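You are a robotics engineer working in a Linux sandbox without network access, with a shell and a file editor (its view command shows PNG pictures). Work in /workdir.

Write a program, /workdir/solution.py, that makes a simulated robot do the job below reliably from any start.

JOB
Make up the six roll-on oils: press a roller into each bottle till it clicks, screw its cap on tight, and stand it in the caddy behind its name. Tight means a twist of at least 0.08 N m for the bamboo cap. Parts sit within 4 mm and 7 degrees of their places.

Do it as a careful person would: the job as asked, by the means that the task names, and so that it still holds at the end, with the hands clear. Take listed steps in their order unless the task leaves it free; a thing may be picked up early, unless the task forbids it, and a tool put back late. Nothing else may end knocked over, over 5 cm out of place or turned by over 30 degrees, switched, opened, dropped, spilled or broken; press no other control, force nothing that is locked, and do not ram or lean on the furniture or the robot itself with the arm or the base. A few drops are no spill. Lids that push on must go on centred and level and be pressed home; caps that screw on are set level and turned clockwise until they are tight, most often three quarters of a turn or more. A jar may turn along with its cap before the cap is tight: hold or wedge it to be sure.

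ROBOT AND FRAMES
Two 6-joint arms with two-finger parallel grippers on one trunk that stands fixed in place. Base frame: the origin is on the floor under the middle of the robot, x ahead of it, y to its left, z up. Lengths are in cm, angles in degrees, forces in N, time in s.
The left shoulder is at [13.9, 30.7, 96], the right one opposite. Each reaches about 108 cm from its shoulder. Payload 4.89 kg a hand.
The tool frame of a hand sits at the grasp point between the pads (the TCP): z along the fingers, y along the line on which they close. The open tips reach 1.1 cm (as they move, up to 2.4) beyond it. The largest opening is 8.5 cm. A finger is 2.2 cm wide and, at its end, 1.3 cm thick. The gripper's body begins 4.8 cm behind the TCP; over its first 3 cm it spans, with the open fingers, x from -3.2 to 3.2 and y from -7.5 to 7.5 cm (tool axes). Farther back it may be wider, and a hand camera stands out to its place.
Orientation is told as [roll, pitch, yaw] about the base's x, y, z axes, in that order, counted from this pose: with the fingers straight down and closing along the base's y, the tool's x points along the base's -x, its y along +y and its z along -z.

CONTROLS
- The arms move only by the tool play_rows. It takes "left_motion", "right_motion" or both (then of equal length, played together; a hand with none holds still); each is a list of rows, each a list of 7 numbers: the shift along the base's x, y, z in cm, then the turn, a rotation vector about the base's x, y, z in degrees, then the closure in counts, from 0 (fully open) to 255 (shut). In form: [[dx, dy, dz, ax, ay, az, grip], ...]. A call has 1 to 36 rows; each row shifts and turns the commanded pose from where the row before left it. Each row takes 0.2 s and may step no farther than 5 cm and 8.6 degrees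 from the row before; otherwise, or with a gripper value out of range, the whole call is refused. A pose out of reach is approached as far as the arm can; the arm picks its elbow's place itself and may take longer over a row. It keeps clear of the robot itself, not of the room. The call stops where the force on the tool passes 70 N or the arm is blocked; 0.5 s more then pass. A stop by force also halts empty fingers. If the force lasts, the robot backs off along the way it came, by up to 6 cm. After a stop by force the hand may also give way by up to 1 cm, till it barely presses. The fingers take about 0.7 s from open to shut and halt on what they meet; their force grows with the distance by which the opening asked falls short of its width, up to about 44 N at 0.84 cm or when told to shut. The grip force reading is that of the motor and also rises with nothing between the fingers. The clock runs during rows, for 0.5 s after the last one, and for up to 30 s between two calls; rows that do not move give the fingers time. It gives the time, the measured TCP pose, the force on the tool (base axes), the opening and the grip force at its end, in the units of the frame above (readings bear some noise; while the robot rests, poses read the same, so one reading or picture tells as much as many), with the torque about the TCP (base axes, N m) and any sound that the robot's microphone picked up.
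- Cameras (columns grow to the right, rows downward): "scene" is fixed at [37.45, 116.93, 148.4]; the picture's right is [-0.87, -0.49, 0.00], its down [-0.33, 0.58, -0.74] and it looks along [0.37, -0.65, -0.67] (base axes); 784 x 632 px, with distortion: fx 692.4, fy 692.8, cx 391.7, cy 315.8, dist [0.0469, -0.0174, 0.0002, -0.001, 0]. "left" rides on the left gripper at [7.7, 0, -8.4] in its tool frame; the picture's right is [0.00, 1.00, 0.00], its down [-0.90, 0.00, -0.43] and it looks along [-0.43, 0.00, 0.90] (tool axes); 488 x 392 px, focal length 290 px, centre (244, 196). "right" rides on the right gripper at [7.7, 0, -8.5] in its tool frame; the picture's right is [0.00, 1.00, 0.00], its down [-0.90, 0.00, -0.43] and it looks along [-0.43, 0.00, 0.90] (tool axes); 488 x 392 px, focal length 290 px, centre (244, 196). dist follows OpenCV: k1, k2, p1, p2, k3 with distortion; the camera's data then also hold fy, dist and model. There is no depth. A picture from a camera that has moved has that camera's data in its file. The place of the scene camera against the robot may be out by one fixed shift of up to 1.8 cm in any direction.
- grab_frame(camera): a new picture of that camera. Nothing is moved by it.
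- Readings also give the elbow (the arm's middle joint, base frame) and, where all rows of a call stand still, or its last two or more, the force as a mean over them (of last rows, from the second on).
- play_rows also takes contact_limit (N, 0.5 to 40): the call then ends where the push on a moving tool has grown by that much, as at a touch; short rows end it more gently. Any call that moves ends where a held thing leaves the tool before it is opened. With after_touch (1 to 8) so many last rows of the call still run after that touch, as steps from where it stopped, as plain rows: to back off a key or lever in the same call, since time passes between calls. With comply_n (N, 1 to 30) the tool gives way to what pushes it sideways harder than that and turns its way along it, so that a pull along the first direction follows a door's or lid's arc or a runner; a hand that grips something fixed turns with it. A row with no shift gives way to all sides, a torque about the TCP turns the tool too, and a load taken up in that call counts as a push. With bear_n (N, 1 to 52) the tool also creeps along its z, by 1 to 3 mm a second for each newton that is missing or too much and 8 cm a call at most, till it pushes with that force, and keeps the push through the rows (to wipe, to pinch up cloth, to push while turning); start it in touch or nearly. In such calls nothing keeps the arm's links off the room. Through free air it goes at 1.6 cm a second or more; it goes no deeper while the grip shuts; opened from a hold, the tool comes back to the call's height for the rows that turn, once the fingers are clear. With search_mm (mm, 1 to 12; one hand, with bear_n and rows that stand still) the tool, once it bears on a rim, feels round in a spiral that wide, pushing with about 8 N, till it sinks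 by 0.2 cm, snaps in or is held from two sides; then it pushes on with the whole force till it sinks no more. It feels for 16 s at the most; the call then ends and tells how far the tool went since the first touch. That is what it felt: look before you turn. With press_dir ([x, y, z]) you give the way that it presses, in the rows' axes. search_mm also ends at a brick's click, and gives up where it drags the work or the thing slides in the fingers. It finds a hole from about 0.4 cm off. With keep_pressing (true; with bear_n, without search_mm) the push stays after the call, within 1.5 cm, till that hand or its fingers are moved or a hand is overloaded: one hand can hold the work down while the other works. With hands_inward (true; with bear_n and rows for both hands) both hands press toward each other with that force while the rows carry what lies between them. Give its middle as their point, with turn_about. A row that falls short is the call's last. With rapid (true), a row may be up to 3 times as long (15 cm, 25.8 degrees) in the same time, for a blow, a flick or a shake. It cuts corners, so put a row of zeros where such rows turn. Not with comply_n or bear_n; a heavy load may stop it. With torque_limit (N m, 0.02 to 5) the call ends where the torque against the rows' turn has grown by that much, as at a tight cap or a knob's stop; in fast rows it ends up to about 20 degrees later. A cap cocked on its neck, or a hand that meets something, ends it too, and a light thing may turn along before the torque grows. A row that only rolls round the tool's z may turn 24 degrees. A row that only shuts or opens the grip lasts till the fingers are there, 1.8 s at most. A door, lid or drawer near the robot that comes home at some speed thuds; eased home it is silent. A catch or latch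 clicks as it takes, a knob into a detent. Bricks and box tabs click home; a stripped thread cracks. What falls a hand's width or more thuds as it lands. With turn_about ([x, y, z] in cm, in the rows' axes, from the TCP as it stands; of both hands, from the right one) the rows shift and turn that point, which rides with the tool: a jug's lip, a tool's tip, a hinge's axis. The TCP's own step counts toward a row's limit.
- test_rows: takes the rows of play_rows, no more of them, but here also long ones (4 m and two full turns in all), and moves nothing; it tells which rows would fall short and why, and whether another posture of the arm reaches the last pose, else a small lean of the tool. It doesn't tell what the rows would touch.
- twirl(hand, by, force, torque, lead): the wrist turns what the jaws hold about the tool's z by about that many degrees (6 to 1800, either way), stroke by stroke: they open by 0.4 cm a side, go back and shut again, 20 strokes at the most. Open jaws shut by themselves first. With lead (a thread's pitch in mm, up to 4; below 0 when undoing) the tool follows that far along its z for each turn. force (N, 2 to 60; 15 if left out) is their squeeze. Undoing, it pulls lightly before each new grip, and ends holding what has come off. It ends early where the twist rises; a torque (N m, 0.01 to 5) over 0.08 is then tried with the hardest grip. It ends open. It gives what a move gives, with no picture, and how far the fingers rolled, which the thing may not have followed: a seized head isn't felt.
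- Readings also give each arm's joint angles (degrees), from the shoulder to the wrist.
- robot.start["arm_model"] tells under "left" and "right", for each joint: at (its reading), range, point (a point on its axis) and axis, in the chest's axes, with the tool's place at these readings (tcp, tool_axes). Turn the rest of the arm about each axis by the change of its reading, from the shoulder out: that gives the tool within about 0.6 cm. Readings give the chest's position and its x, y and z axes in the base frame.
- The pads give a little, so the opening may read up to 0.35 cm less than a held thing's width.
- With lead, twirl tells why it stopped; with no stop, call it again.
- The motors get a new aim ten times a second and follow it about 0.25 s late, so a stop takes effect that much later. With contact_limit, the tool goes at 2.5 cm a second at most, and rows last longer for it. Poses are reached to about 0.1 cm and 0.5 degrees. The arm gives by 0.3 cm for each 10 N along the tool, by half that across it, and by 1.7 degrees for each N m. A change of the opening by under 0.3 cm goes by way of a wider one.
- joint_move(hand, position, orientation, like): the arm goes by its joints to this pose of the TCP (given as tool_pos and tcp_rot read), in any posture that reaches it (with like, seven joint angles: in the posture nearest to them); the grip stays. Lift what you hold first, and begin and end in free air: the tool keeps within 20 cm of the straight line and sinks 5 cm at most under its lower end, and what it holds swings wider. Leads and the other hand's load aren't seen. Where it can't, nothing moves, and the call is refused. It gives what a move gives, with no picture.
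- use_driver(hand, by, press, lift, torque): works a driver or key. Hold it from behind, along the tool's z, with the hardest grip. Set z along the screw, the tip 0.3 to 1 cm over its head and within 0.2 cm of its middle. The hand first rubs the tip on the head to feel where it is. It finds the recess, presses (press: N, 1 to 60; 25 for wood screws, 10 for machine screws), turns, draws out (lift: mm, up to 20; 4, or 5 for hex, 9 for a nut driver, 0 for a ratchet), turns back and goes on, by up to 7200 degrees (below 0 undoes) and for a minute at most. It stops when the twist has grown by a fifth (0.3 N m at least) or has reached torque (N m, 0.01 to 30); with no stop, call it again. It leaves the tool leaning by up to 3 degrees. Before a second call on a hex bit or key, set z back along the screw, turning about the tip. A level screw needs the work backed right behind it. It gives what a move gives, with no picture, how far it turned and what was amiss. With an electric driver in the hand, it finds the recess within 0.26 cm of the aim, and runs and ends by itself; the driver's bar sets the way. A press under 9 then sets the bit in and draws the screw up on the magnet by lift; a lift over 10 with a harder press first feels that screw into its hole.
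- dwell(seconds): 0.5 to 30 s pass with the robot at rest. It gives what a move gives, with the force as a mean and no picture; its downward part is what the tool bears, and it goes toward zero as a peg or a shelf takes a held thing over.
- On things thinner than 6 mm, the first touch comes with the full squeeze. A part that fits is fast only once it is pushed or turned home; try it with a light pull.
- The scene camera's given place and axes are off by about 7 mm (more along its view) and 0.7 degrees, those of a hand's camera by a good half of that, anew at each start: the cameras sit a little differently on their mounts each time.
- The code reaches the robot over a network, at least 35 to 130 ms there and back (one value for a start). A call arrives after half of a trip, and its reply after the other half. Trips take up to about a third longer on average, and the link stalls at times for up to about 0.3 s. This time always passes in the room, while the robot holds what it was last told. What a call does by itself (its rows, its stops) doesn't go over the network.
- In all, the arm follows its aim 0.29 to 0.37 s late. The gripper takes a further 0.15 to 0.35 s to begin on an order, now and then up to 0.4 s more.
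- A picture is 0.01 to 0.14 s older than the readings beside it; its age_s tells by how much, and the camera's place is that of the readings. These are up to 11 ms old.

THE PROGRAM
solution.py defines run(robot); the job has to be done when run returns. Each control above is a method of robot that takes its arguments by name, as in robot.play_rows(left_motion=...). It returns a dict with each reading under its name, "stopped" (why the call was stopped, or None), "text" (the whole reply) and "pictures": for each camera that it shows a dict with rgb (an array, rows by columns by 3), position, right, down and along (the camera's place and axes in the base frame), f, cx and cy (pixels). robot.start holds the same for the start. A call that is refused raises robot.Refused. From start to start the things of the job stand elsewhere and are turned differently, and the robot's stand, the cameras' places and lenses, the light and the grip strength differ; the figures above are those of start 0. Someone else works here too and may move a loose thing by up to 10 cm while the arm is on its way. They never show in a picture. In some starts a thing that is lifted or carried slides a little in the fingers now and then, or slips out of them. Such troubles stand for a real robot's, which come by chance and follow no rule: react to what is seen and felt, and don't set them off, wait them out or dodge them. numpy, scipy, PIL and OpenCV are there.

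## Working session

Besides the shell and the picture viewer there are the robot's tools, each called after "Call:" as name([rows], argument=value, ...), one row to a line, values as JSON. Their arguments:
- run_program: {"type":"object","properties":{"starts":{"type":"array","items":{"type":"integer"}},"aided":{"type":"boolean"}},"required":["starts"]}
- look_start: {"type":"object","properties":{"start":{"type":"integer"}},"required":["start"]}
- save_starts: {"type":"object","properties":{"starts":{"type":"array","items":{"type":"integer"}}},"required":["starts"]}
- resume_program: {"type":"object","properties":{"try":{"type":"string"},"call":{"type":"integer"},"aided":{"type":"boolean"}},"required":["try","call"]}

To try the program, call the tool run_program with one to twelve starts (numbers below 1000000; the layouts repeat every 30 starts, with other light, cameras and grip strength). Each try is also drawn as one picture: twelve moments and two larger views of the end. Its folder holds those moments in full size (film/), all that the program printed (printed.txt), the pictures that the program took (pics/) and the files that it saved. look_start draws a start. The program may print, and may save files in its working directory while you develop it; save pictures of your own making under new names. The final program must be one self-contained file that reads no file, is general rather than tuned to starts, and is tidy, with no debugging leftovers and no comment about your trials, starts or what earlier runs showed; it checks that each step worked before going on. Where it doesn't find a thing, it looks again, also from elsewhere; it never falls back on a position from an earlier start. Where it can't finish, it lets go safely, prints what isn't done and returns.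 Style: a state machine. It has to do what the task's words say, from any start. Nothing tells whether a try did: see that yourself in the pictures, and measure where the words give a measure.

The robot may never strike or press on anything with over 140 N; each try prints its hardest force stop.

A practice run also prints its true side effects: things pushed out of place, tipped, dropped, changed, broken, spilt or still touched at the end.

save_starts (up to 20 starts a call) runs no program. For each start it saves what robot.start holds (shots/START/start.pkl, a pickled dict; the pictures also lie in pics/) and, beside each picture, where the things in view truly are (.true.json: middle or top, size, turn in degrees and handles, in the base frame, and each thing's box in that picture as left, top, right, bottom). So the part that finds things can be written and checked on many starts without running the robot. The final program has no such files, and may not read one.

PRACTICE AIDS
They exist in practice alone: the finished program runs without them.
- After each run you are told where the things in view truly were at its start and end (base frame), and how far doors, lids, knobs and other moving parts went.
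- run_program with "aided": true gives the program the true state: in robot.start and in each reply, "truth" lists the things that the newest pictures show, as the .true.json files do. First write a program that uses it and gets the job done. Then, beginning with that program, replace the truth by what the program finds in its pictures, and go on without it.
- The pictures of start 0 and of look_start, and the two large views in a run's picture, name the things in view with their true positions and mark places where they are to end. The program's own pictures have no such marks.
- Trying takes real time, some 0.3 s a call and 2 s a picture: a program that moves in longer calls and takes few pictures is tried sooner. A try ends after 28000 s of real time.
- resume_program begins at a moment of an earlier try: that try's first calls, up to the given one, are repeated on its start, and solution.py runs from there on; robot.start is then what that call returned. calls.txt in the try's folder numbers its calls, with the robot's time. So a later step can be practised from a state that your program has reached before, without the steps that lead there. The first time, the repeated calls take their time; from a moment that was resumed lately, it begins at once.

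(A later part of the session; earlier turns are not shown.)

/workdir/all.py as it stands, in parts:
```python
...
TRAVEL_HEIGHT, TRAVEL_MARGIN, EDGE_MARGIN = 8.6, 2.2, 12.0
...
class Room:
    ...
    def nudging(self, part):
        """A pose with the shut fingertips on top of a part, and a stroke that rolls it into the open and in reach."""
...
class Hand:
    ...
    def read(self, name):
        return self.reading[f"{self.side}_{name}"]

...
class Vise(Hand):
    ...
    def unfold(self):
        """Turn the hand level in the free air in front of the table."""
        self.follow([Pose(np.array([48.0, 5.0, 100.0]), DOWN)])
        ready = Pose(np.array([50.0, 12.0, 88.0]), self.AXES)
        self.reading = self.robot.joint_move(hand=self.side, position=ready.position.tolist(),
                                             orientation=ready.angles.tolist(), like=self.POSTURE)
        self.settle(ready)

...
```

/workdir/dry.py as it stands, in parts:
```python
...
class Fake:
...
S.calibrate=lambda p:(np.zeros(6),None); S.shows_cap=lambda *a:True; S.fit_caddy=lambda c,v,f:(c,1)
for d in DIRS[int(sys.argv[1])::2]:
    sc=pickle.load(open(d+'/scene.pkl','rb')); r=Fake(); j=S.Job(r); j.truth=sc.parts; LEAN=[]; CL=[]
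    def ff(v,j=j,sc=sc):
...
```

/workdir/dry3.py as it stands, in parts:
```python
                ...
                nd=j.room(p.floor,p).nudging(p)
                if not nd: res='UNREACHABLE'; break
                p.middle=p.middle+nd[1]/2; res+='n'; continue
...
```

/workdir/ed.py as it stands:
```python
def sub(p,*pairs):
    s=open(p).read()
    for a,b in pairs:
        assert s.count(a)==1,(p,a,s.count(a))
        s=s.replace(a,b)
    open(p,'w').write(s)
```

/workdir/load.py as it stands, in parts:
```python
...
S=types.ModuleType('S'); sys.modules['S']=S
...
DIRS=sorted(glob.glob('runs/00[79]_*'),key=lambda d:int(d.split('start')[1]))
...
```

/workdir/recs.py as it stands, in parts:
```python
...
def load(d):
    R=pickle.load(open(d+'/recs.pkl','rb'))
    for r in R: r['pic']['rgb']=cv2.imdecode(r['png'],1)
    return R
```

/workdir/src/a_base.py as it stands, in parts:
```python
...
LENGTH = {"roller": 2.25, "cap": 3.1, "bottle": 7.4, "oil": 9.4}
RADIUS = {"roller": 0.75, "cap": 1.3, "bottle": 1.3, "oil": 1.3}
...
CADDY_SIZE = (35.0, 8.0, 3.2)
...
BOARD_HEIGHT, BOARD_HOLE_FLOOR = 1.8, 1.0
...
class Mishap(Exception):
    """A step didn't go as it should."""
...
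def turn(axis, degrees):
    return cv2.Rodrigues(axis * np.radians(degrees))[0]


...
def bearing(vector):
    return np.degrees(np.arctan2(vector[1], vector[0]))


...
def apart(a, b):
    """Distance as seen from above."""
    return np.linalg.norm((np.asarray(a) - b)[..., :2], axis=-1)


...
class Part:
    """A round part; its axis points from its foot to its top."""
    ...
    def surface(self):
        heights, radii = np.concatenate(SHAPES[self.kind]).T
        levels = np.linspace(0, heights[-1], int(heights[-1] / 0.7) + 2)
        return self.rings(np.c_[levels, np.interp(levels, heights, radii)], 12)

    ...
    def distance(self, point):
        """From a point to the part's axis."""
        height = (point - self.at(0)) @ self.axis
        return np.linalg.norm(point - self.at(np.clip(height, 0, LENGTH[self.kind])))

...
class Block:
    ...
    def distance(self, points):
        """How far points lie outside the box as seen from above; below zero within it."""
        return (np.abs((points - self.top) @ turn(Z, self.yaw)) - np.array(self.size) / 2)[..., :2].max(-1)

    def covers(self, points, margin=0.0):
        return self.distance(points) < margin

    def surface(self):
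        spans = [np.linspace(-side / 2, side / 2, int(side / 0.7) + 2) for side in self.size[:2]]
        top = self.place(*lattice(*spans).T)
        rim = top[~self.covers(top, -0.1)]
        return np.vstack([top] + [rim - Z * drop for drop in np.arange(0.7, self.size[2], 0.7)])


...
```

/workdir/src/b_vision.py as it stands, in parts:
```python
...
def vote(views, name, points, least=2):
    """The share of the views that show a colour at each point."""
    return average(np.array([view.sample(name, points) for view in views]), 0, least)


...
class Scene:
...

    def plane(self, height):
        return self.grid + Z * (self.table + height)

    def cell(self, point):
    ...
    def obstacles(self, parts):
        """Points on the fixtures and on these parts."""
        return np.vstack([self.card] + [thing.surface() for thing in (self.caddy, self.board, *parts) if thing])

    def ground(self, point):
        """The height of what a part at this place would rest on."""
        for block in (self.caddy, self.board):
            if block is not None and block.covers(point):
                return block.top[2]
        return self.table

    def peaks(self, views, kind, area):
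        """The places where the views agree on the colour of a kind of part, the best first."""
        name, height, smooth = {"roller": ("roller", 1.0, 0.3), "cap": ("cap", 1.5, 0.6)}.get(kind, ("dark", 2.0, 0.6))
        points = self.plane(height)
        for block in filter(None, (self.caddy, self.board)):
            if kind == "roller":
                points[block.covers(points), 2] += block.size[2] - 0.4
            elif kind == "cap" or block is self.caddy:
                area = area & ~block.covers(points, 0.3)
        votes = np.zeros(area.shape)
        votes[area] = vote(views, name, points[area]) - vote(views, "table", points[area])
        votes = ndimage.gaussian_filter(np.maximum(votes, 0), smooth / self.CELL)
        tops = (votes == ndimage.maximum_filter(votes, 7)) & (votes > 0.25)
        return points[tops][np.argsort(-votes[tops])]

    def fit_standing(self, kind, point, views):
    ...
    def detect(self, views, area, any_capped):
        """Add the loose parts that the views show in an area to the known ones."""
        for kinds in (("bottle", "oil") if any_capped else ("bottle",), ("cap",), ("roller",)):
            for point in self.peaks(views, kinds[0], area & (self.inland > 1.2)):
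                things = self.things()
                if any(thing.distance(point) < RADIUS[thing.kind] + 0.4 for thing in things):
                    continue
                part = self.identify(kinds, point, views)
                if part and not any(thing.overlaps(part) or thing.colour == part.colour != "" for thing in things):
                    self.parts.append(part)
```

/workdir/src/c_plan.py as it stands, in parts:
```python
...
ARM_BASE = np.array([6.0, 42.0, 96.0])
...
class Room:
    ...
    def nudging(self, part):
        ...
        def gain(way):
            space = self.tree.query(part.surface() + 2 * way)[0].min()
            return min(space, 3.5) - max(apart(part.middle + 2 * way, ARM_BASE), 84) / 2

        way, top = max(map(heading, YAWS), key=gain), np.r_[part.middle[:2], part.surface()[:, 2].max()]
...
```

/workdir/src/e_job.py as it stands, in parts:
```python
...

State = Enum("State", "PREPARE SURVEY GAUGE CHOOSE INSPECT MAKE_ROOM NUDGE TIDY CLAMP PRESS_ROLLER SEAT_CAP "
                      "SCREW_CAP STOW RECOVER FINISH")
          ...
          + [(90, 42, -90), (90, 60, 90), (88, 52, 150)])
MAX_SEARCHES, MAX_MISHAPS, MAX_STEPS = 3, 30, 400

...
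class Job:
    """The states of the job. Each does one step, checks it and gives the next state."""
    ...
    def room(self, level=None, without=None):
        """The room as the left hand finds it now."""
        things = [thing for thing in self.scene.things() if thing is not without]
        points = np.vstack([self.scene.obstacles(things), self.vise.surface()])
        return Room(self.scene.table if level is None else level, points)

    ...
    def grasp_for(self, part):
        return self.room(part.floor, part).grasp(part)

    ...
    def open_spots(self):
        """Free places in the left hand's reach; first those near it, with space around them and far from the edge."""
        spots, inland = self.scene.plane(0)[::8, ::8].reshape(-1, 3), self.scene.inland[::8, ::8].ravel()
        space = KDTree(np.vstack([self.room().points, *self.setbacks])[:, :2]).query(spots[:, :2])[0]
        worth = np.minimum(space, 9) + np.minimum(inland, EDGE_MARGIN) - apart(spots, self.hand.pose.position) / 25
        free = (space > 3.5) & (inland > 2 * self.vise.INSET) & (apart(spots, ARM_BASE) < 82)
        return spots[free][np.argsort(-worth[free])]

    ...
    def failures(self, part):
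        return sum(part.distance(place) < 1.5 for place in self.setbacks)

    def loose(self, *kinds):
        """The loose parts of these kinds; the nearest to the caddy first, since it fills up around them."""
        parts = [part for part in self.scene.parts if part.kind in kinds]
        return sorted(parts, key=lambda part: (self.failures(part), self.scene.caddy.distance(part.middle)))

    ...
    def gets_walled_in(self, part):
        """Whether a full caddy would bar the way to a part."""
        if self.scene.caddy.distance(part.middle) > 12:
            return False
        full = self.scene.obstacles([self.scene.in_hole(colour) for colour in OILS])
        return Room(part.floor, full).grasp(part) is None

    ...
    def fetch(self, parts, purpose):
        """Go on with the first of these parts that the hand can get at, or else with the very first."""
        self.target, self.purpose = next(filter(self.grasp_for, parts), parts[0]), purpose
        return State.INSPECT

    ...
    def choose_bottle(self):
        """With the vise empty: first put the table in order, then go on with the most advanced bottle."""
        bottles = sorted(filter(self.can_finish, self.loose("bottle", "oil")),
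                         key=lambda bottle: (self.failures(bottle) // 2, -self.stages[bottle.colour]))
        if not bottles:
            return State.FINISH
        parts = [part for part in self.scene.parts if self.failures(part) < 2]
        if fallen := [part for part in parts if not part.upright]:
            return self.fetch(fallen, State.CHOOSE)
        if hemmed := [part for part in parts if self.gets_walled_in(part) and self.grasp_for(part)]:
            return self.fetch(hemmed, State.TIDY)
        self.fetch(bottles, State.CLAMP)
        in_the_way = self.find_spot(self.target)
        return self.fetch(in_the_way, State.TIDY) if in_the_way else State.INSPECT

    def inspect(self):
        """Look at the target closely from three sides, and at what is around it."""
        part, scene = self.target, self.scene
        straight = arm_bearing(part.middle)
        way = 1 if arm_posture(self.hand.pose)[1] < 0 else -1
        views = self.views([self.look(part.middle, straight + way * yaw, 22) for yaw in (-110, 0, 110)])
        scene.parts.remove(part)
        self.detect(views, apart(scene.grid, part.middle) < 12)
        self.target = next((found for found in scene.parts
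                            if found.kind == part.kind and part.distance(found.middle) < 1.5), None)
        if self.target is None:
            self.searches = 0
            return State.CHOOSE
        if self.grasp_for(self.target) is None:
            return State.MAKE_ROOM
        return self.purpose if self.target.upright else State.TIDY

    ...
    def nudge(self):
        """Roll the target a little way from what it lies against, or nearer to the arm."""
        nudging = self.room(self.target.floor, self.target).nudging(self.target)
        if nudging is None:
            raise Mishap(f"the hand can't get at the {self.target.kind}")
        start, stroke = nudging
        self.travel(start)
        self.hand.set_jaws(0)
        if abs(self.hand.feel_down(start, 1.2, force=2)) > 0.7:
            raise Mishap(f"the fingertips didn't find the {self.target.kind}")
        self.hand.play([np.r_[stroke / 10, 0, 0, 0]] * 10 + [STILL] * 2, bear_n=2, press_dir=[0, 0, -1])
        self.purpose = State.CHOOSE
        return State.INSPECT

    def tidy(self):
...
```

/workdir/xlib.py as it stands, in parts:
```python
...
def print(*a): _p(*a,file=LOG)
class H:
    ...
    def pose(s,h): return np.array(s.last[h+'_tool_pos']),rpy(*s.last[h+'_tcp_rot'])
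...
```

```bash
cd /workdir; cat > _e.py <<'EOF'
from ed import sub
sub('src/b_vision.py',
('''    def plane(self, height):
        return self.grid + Z * (self.table + height)
''','''    def plane(self, height):
        return self.grid + np.multiply.outer(self.table + height, Z)
'''),
('''        """The height of what a part at this place would rest on."""
        for block in (self.caddy, self.board):
            if block is not None and block.covers(point):
                return block.top[2]
        return self.table

    def peaks(self, views, kind, area):
        """The places where the views agree on the colour of a kind of part, the best first."""
        name, height, smooth = {"roller": ("roller", 1.0, 0.3), "cap": ("cap", 1.5, 0.6)}.get(kind, ("dark", 2.0, 0.6))
        points = self.plane(height)
        for block in filter(None, (self.caddy, self.board)):
            if kind == "roller":
                points[block.covers(points), 2] += block.size[2] - 0.4
            elif kind == "cap" or block is self.caddy:
                area = area & ~block.covers(points, 0.3)
        votes = np.zeros(area.shape)
        votes[area] = vote(views, name, points[area]) - vote(views, "table", points[area])
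        votes = ndimage.gaussian_filter(np.maximum(votes, 0), smooth / self.CELL)
        tops = (votes == ndimage.maximum_filter(votes, 7)) & (votes > 0.25)
        return points[tops][np.argsort(-votes[tops])]
''','''        """The height of what a part that shows at this point would rest on."""
        if self.caddy.covers(point) or point[2] > self.caddy.top[2]:
            return self.caddy.top[2]
        return self.board.top[2] if self.board and self.board.covers(point) else self.table

    def peaks(self, views, name, height, area):
        """The places at a height above the table where the views agree on a colour, the best first."""
        points, votes = self.plane(height), np.zeros(area.shape)
        votes[area] = vote(views, name, points[area]) - vote(views, "table", points[area])
        votes = ndimage.gaussian_filter(np.maximum(votes, 0), (0.3 if name == "roller" else 0.6) / self.CELL)
        tops = (votes == ndimage.maximum_filter(votes, 7)) & (votes > 0.25)
        return points[tops][np.argsort(-votes[tops])]

    def candidates(self, views, area, any_capped):
        """Kinds of part, and the places at which they may be. An oil that is on the caddy shows by its cap."""
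        from_caddy = self.caddy.distance(self.grid)
        from_board = self.board.distance(self.grid) if self.board else np.inf
        bottles = ("bottle", "oil") if any_capped else ("bottle",)
        yield bottles, self.peaks(views, "dark", 2.0, area & (from_caddy > 0.3))
        for height in (LENGTH["oil"] - 1.5, RADIUS["oil"]) if any_capped else ():
            yield ("oil",), self.peaks(views, "cap", CADDY_SIZE[2] + height, area & (from_caddy < 3))
        yield ("cap",), self.peaks(views, "cap", 1.5, area & (from_caddy > 0.3) & (from_board > 0.3))
        height = np.where(from_caddy < 0, CADDY_SIZE[2] + 0.6, np.where(from_board < 0, BOARD_HEIGHT + 0.6, 1.0))
        yield ("roller",), self.peaks(views, "roller", height, area)
'''),
('''        for kinds in (("bottle", "oil") if any_capped else ("bottle",), ("cap",), ("roller",)):
            for point in self.peaks(views, kinds[0], area & (self.inland > 1.2)):
''','''        for kinds, points in self.candidates(views, area & (self.inland > 1.2), any_capped):
            for point in points:
'''))
sub('src/e_job.py',
('''        """Free places in the left hand's reach; first those near it, with space around them and far from the edge."""
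        spots, inland = self.scene.plane(0)[::8, ::8].reshape(-1, 3), self.scene.inland[::8, ::8].ravel()
        space = KDTree(np.vstack([self.room().points, *self.setbacks])[:, :2]).query(spots[:, :2])[0]
        worth = np.minimum(space, 9) + np.minimum(inland, EDGE_MARGIN) - apart(spots, self.hand.pose.position) / 25
''','''        """Free places in the left hand's reach; first the roomy ones that are far from the edge and from setbacks."""
        spots, inland = self.scene.plane(0)[::8, ::8].reshape(-1, 3), self.scene.inland[::8, ::8].ravel()
        space = KDTree(np.vstack([self.room().points, *self.setbacks])[:, :2]).query(spots[:, :2])[0]
        calm = np.min([apart(spots, place) for place in self.setbacks], 0, initial=16)
        worth = np.minimum(space, 9) + np.minimum(inland, EDGE_MARGIN) + calm
        worth -= apart(spots, self.hand.pose.position) / 25
'''),
('''        if fallen := [part for part in parts if not part.upright]:
            return self.fetch(fallen, State.CHOOSE)
''','''        fallen = [part for part in parts if not part.upright and (self.grasp_for(part) or self.gets_walled_in(part))]
        if fallen:
            return self.fetch(fallen, State.CHOOSE)
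'''),
('''        part, scene = self.target, self.scene
        fixed = scene.obstacles(''','''        part, scene = self.target, self.scene
        self.setbacks.append(part.middle)
        fixed = scene.obstacles('''))
EOF
python _e.py
cat > dry5.py <<'EOF'
# whole job, kinematic, with random fallen parts
src=open('dry.py').read(); exec(src[:src.index('for d in DIRS')])
rng=np.random.default_rng(int(sys.argv[1])+int(sys.argv[2]))
import collections
def nudge(j):
    nd=j.room(j.target.floor,j.target).nudging(j.target)
    if not nd: raise S.Mishap('UNREACHABLE')
    j.target.middle=j.target.middle+nd[1]/2; j.purpose=S.State.CHOOSE; return S.State.INSPECT
S.Job.nudge=nudge
for d in DIRS[int(sys.argv[1])::2]:
  for rep in range(2):
    sc=pickle.load(open(d+'/scene.pkl','rb')); r=Fake(); j=S.Job(r); LEAN=[]; CL=[]
    parts=[p for p in sc.parts if p.upright]; info=[]
    for k in range(2):
        old=parts.pop(rng.integers(len(parts)-k)); kind=old.kind
        tree=S.KDTree(sc.obstacles(parts)[:,:2])
        while True:
            tilt=135 if kind=='roller' and rng.random()<.4 else 90
            p=S.Part(kind,np.r_[old.middle[:2]+rng.normal(0,6,2),sc.table+(S.RADIUS[kind] if tilt==90 else .9)],S.turn(S.Z,rng.uniform(0,360))@S.turn(S.Y,tilt)@S.Z,old.colour,sc.table)
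            if tree.query(p.surface()[:,:2])[0].min()>.3 and 61<p.middle[0]<99: break
        parts.append(p); info.append((kind,tilt,p.middle[:2].round().tolist(),round(S.bearing(p.axis))))
    j.truth=parts
    def ff(v,j=j,sc=sc):
        for k in ('table','edge','inland','card','caddy','board'): setattr(j.scene,k,getattr(sc,k))
        return True
    j.scene.find_table=j.scene.find_card=lambda f:None; j.scene.find_fixtures=ff; j.parts_are_missing=lambda:False
    st=S.State.PREPARE; seq=[]; t0=time.time(); res=''
    while st is not S.State.FINISH and len(seq)<220:
        STATE=st.name
        try: was=st; st=getattr(j,st.name.lower())(); seq.append(st.name)
        except S.Mishap as e: res=f'MISHAP {st} {e} {j.target}'; break
        if was is S.State.SURVEY: j.truth=[]
    c=collections.Counter(seq)
    print(d[5:],len(seq),'stowed',len(j.scene.stowed),'T/M/N',c['TIDY'],c['MAKE_ROOM'],c['NUDGE'],'cpu',round(time.time()-t0),r.bad and r.why,info,res,flush=True)
EOF
export OMP_NUM_THREADS=1 OPENBLAS_NUM_THREADS=1; (python dry5.py 0 0 > o0.txt 2>&1 &) ; timeout 560 python dry5.py 1 0 > o1.txt 2>&1; cat o0.txt o1.txt | cut -c1-330
```

```text
007_start1 96 stowed 6 T/M/N 4 0 0 cpu 17 0 [('roller', 135, [72.0, 61.0], -67), ('cap', 90, [80.0, 38.0], -97)] 
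007_start1 93 stowed 6 T/M/N 3 0 0 cpu 13 0 [('cap', 90, [63.0, 36.0], 1), ('cap', 90, [64.0, 27.0], -165)] 
007_start3 93 stowed 6 T/M/N 3 0 0 cpu 13 0 [('bottle', 90, [79.0, 48.0], -7), ('cap', 90, [83.0, 20.0], -112)] 
007_start3 96 stowed 6 T/M/N 4 0 0 cpu 13 0 [('roller', 135, [98.0, 54.0], 112), ('cap', 90, [81.0, 18.0], -24)] 
007_start5 78 stowed 5 T/M/N 3 0 0 cpu 13 0 [('cap', 90, [64.0, 33.0], -146), ('bottle', 90, [79.0, 44.0], -40)] 
007_start5 81 stowed 5 T/M/N 4 0 0 cpu 21 0 [('bottle', 90, [73.0, 50.0], -44), ('bottle', 90, [62.0, 57.0], -21)] 
009_start7 96 stowed 6 T/M/N 4 0 0 cpu 16 0 [('bottle', 90, [84.0, 57.0], 180), ('cap', 90, [70.0, 40.0], -2)] 
009_start7 93 stowed 6 T/M/N 3 0 0 cpu 13 0 [('cap', 90, [80.0, 32.0], 179), ('roller', 90, [61.0, 77.0], -96)] 
009_start9 220 stowed 0 T/M/N 2 70 70 cpu 15 0 [('roller', 90, [83.0, 61.0], -7), ('roller', 135, [97.0, 49.0], -87)] 
009_start9 93 stowed 6 T/M/N 3 0 0 cpu 14 0 [('bottle', 90, [71.0, 56.0], -57), ('cap', 90, [88.0, 29.0], 155)] 
009_start11 81 stowed 5 T/M/N 4 0 0 cpu 15 0 [('roller', 90, [81.0, 60.0], -40), ('roller', 135, [62.0, 69.0], -161)] 
009_start11 81 stowed 5 T/M/N 4 0 0 cpu 13 0 [('roller', 90, [83.0, 95.0], -65), ('roller', 90, [92.0, 72.0], -161)] 
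009_start13 81 stowed 5 T/M/N 4 0 0 cpu 14 0 [('bottle', 90, [78.0, 58.0], -64), ('cap', 90, [63.0, 29.0], 4)] 
009_start13 78 stowed 5 T/M/N 3 0 0 cpu 11 0 [('bottle', 90, [81.0, 51.0], 97), ('cap', 90, [97.0, 23.0], -176)] 
009_start15 81 stowed 5 T/M/N 4 0 0 cpu 15 0 [('cap', 90, [77.0, 26.0], 66), ('bottle', 90, [77.0, 44.0], -120)] 
009_start15 78 stowed 5 T/M/N 3 0 0 cpu 12 0 [('cap', 90, [70.0, 23.0], -50), ('roller', 135, [64.0, 66.0], -103)] 
007_start2 93 stowed 6 T/M/N 3 0 0 cpu 14 0 [('cap', 90, [80.0, 30.0], -18), ('cap', 90, [74.0, 19.0], -62)] 
007_start2 96 stowed 6 T/M/N 4 0 0 cpu 16 0 [('bottle', 90, [75.0, 67.0], -89), ('cap', 90, [84.0, 12.0], -76)] 
007_start4 93 stowed 6 T/M/N 3 0 0 cpu 12 0 [('bottle', 90, [84.0, 52.0], 145), ('cap', 90, [74.0, 18.0], -90)] 
007_start4 96 stowed 6 T/M/N 4 0 0 cpu 14 0 [('bottle', 90, [77.0, 68.0], -14), ('bottle', 90, [61.0, 47.0], 100)] 
007_start6 78 stowed 5 T/M/N 3 0 0 cpu 11 0 [('roller', 90, [76.0, 106.0], -136), ('bottle', 90, [71.0, 66.0], -53)] 
007_start6 81 stowed 5 T/M/N 4 0 0 cpu 15 0 [('bottle', 90, [77.0, 31.0], -177), ('cap', 90, [84.0, 27.0], 53)] 
009_start8 220 stowed 0 T/M/N 0 0 0 cpu 77 0 [('cap', 90, [76.0, 45.0], -44), ('roller', 90, [79.0, 71.0], -128)] 
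009_start8 93 stowed 6 T/M/N 3 0 0 cpu 13 0 [('bottle', 90, [66.0, 54.0], 77), ('roller', 90, [80.0, 67.0], -83)] 
009_start10 93 stowed 6 T/M/N 3 0 0 cpu 15 0 [('roller', 135, [67.0, 70.0], 152), ('bottle', 90, [71.0, 46.0], -68)] 
009_start10 93 stowed 6 T/M/N 3 0 0 cpu 14 0 [('bottle', 90, [79.0, 52.0], 26), ('cap', 90, [87.0, 18.0], -109)] 
009_start12 96 stowed 6 T/M/N 4 0 0 cpu 14 0 [('roller', 135, [87.0, 74.0], 164), ('bottle', 90, [79.0, 65.0], -98)] 
009_start12 96 stowed 6 T/M/N 4 0 0 cpu 14 0 [('cap', 90, [68.0, 52.0], 40), ('cap', 90, [78.0, 26.0], 113)] 
009_start14 220 stowed 0 T/M/N 0 72 72 cpu 13 0 [('roller', 90, [97.0, 69.0], -75), ('bottle', 90, [68.0, 41.0], 28)] 
009_start14 99 stowed 6 T/M/N 5 0 0 cpu 18 0 [('bottle', 90, [78.0, 56.0], -83), ('cap', 90, [71.0, 29.0], -13)] 
009_start16 75 stowed 5 T/M/N 2 0 0 cpu 9 0 [('cap', 90, [80.0, 10.0], 45), ('cap', 90, [76.0, 24.0], -110)] 
009_start16 81 stowed 5 T/M/N 4 0 0 cpu 14 0 [('cap', 90, [69.0, 20.0], -21), ('cap', 90, [88.0, 28.0], -87)] 
```

```bash
cd /workdir; cat > dry6.py <<'EOF'
src=open('dry.py').read(); exec(src[:src.index('for d in DIRS')])
for d,kind,tilt,xy,b in [('runs/009_start9','roller',135,(97,49),-87),('runs/009_start14','roller',90,(97,69),-75),('runs/009_start8','roller',90,(79,71),-128)]:
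    sc=pickle.load(open(d+'/scene.pkl','rb')); r=Fake(); j=S.Job(r); LEAN=[]; CL=[]; STATE=''
    for k in ('table','edge','inland','card','caddy','board','parts'): setattr(j.scene,k,getattr(sc,k))
    j.vise.unfold()
    p=S.Part(kind,np.r_[xy,sc.table+(S.RADIUS[kind] if tilt==90 else .9)],S.turn(S.Z,b)@S.turn(S.Y,tilt)@S.Z,'',sc.table)
    print(d,sc.caddy,[(q.kind,q.middle[:2]) for q in sc.parts if p.distance(q.middle)<6]); j.scene.parts.append(p)
    for i in range(14):
        g=j.grasp_for(p); nd=j.room(p.floor,p).nudging(p)
        print('  ',p.middle[:2],round(S.apart(p.middle,S.ARM_BASE),1),round(sc.caddy.distance(p.middle),1),g and g.lean,nd and nd[1][:2])
        if g or not nd: break
        p.middle=p.middle+nd[1]/2
EOF
python dry6.py
```

```text
runs/009_start9 Block(top=array([91.58, 54.92, 77.29]), yaw=np.float64(270.34499999999997), size=(35.0, 8.0, 3.2)) [('roller', array([100.43,  48.55]))]
   [97. 49.] 91.3 1.4 None [-3.09 -0.83]
   [95.45 48.59] 89.7 -0.2 None None
runs/009_start14 Block(top=array([89.5 , 49.87, 77.24]), yaw=np.float64(276.93821489334107), size=(35.0, 8.0, 3.2)) [('roller', array([94.25, 71.27]))]
   [97. 69.] 94.9 5.8 None [ 0.  -3.2]
   [97.  67.4] 94.5 5.6 None [-1.6  -2.77]
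   [96.2  66.01] 93.3 4.6 None [ 0.  -3.2]
   [96.2  64.41] 92.9 4.4 None [ 0.  -3.2]
   [96.2  62.81] 92.6 4.2 None [ 0.  -3.2]
   [96.2  61.21] 92.2 4.0 None [ 0.83 -3.09]
   [96.61 59.67] 92.3 4.2 None [ 0.  -3.2]
   [96.61 58.07] 92.0 4.0 None [ 0.83 -3.09]
   [97.03 56.52] 92.2 4.3 None [ 0.  -3.2]
   [97.03 54.92] 91.9 4.1 None [0.  3.2]
   [97.03 56.52] 92.2 4.3 None [ 0.  -3.2]
   [97.03 54.92] 91.9 4.1 None [0.  3.2]
   [97.03 56.52] 92.2 4.3 None [ 0.  -3.2]
   [97.03 54.92] 91.9 4.1 None [0.  3.2]
runs/009_start8 Block(top=array([91.58, 51.08, 77.13]), yaw=np.float64(268.444714050293), size=(35.0, 8.0, 3.2)) [('roller', array([77.  , 70.38])), ('roller', array([80.9 , 70.77]))]
   [79. 71.] 78.5 9.1 None [ 0. -2.]
   [79. 70.] 78.2 9.1 None None
```

```bash
cd /workdir; cat > _e.py <<'EOF'
from ed import sub
sub('src/e_job.py',
("MAX_SEARCHES, MAX_MISHAPS, MAX_STEPS = 3, 30, 400","MAX_SEARCHES, MAX_FAILURES, MAX_MISHAPS, MAX_STEPS = 3, 7, 30, 400"),
('''        """The loose parts of these kinds; the nearest to the caddy first, since it fills up around them."""
        parts = [part for part in self.scene.parts if part.kind in kinds]
''','''        """The loose parts of these kinds that aren't given up; those near the caddy first, since it fills up."""
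        parts = [part for part in self.scene.parts if part.kind in kinds and self.failures(part) < MAX_FAILURES]
'''),
('''        self.target = next((found for found in scene.parts
                            if found.kind == part.kind and part.distance(found.middle) < 1.5), None)
''','''        alike = [found for found in scene.parts if found.kind == part.kind and part.distance(found.middle) < 1.5]
        self.target = min(alike, key=lambda found: apart(found.middle, part.middle), default=None)
'''),
('''        self.purpose = State.CHOOSE
        return State.INSPECT
''','''        self.target.middle = self.target.middle + stroke / 2
        return State.CHOOSE
'''))
sub('src/c_plan.py',
('''            space = self.tree.query(part.surface() + 2 * way)[0].min()
            return min(space, 3.5) - max(apart(part.middle + 2 * way, ARM_BASE), 84) / 2
''','''            space = KDTree(self.points[:, :2]).query((part.surface() + 2 * way)[:, :2])[0].min()
            return min(space, 3.5) - 5 * (space < 0.5) - max(apart(part.middle + 2 * way, ARM_BASE), 84) / 2
'''))
EOF
python _e.py; sed -n '/def nudging/,/return best_of/p' src/c_plan.py; sed -i 's/j.purpose=S.State.CHOOSE; return S.State.INSPECT/return S.State.CHOOSE/' dry5.py; python dry6.py
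```

```text
    def nudging(self, part):
        """A pose with the shut fingertips on top of a part, and a stroke that rolls it into the open and in reach."""
        def gain(way):
            space = KDTree(self.points[:, :2]).query((part.surface() + 2 * way)[:, :2])[0].min()
            return min(space, 3.5) - 5 * (space < 0.5) - max(apart(part.middle + 2 * way, ARM_BASE), 84) / 2

        way, top = max(map(heading, YAWS), key=gain), np.r_[part.middle[:2], part.surface()[:, 2].max()]

        def option(lead, yaw, lean):
            axes = attitude(yaw, lean)
            pose = Pose(top + lead * way - tip_reach(0) * axes[:, 2], axes)
            return self.merit(pose, 0) - lead, (pose, 2 * (1 - lead) * way)

        return best_of(option(*choice) for choice in product((-0.6, 0.0, 0.5), YAWS, (0, 15, 30)))
runs/009_start9 Block(top=array([91.58, 54.92, 77.29]), yaw=np.float64(270.34499999999997), size=(35.0, 8.0, 3.2)) [('roller', array([100.43,  48.55]))]
   [97. 49.] 91.3 1.4 None None
runs/009_start14 Block(top=array([89.5 , 49.87, 77.24]), yaw=np.float64(276.93821489334107), size=(35.0, 8.0, 3.2)) [('roller', array([94.25, 71.27]))]
   [97. 69.] 94.9 5.8 None [ 0.  -3.2]
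   [97.  67.4] 94.5 5.6 None [-1.6  -2.77]
   [96.2  66.01] 93.3 4.6 None [ 0.  -3.2]
   [96.2  64.41] 92.9 4.4 None [ 0.  -3.2]
   [96.2  62.81] 92.6 4.2 None [ 0.  -3.2]
   [96.2  61.21] 92.2 4.0 None [ 0.83 -3.09]
   [96.61 59.67] 92.3 4.2 None [ 0.  -3.2]
   [96.61 58.07] 92.0 4.0 None [ 0.83 -3.09]
   [97.03 56.52] 92.2 4.3 None [ 0.  -3.2]
   [97.03 54.92] 91.9 4.1 None [0.  3.2]
   [97.03 56.52] 92.2 4.3 None [ 0.  -3.2]
   [97.03 54.92] 91.9 4.1 None [0.  3.2]
   [97.03 56.52] 92.2 4.3 None [ 0.  -3.2]
   [97.03 54.92] 91.9 4.1 None [0.  3.2]
runs/009_start8 Block(top=array([91.58, 51.08, 77.13]), yaw=np.float64(268.444714050293), size=(35.0, 8.0, 3.2)) [('roller', array([77.  , 70.38])), ('roller', array([80.9 , 70.77]))]
   [79. 71.] 78.5 9.1 None [ 0. -2.]
   [79. 70.] 78.2 9.1 None None
```

```bash
cd /workdir && ls -la && cat build.sh && wc -l src/*
```

```text
total 500
drwxr-xr-x  13 agent agent  4096 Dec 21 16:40 .
drwxr-xr-x  22 root  root   4096 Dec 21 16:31 ..
drwxr-xr-x   2 agent agent  4096 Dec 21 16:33 __pycache__
-rw-r--r--   1 agent agent  1555 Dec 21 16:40 _e.py
-rw-r--r--   1 agent agent 73151 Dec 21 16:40 all.py
-rw-r--r--   1 agent agent  1486 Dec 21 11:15 an1.py
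-rw-r--r--   1 agent agent  2419 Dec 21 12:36 an10.py
-rw-r--r--   1 agent agent  1760 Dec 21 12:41 an11.py
-rw-r--r--   1 agent agent   601 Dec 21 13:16 an12.py
-rw-r--r--   1 agent agent   670 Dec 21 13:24 an13.py
-rw-r--r--   1 agent agent   502 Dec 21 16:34 an14.py
-rw-r--r--   1 agent agent  2249 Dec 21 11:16 an2.py
-rw-r--r--   1 agent agent   774 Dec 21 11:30 an3.py
-rw-r--r--   1 agent agent   448 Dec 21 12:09 an4.py
-rw-r--r--   1 agent agent  1013 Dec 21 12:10 an5.py
-rw-r--r--   1 agent agent  1222 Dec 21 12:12 an6.py
-rw-r--r--   1 agent agent   695 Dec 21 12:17 an7.py
-rw-r--r--   1 agent agent   736 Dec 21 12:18 an8.py
-rw-r--r--   1 agent agent  1324 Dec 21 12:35 an9.py
-rwxr-xr-x   1 agent agent   251 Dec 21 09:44 build.sh
-rw-r--r--   1 agent agent  2663 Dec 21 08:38 cal.py
-rw-r--r--   1 agent agent  2348 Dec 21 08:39 cal2.py
-rw-r--r--   1 agent agent  3588 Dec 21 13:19 dry.py
-rw-r--r--   1 agent agent  3729 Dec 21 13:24 dry2.py
-rw-r--r--   1 agent agent  1947 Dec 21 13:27 dry3.py
-rw-r--r--   1 agent agent   841 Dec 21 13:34 dry4.py
-rw-r--r--   1 agent agent  1985 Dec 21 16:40 dry5.py
-rw-r--r--   1 agent agent   967 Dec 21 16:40 dry6.py
-rw-r--r--   1 agent agent  1047 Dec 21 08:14 e1.py
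-rw-r--r--   1 agent agent  1447 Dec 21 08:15 e2.py
-rw-r--r--   1 agent agent   946 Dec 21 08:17 e3.py
-rw-r--r--   1 agent agent   651 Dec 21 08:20 e4.py
-rw-r--r--   1 agent agent  1562 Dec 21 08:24 e5.py
-rw-r--r--   1 agent agent  3446 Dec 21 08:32 e6.py
-rw-r--r--   1 agent agent  2440 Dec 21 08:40 e7.py
-rw-r--r--   1 agent agent  4277 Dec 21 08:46 e8.py
-rw-r--r--   1 agent agent   158 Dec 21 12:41 ed.py
-rw-r--r--   1 agent agent  1472 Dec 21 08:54 f1.py
-rw-r--r--   1 agent agent  1861 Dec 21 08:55 f2.py
-rw-r--r--   1 agent agent 72100 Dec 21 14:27 final_v1.py
-rw-r--r--   1 agent agent  1817 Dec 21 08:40 geo.py
-rw-r--r--   1 agent agent  2605 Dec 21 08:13 kin.py
-rw-r--r--   1 agent agent  1241 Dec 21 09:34 load.py
-rw-r--r--   1 agent agent   625 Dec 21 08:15 mont.py
-rw-r--r--   1 agent agent  1830 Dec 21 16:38 o0.txt
-rw-r--r--   1 agent agent  1827 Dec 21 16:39 o1.txt
drwxr-xr-x   2 agent agent  4096 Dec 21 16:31 pics
-rw-r--r--   1 agent agent   162 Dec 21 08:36 recs.py
-rw-r--r--   1 agent agent   585 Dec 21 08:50 rel.py
drwxr-xr-x 103 agent agent  4096 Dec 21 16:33 runs
-rwxr-xr-x   1 agent agent   208 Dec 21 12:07 sh.sh
drwxr-xr-x  22 agent agent  4096 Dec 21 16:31 shots
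-rw-r--r--   1 agent agent 77177 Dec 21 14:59 solution.py
drwxr-xr-x   2 agent agent  4096 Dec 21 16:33 src
drwxr-xr-x   2 agent agent  4096 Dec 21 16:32 src_ctx2
drwxr-xr-x   2 agent agent  4096 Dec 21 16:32 src_ctx3
drwxr-xr-x   2 agent agent  4096 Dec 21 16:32 src_ctx4
drwxr-xr-x   2 agent agent  4096 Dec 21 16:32 src_ctx5
drwxr-xr-x   3 agent agent  4096 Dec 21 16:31 start0
-rw-r--r--   1 agent agent   598 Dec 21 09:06 t1.py
-rw-r--r--   1 agent agent   950 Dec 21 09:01 t2.py
-rw-r--r--   1 agent agent   771 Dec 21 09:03 t3.py
-rw-r--r--   1 agent agent  1320 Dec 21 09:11 t4.py
-rw-r--r--   1 agent agent  1261 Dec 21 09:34 t5.py
-rw-r--r--   1 agent agent  1693 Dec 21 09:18 t6.py
-rw-r--r--   1 agent agent  1714 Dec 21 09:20 t7.py
-rw-r--r--   1 agent agent  1120 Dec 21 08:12 tr.py
-rw-r--r--   1 agent agent   514 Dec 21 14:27 unused.py
drwxr-xr-x   2 agent agent  4096 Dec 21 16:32 v
-rw-r--r--   1 agent agent  1165 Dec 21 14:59 x_drop.py
-rw-r--r--   1 agent agent  3259 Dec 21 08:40 xlib.py
#!/bin/bash
# build.sh dev [extra.py] | final
cd /workdir
if [ "$1" = final ]; then cat src/[a-y]_*.py | grep -v '^ *NOTE(' > solution.py; else cat src/[a-y]_*.py src/z_dev.py $2 > solution.py; fi
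python -m py_compile solution.py && wc -l solution.py
  236 src/a_base.py
  442 src/b_vision.py
  225 src/c_plan.py
  181 src/d_hands.py
  435 src/e_job.py
   59 src/z_dev.py
 1578 total
```

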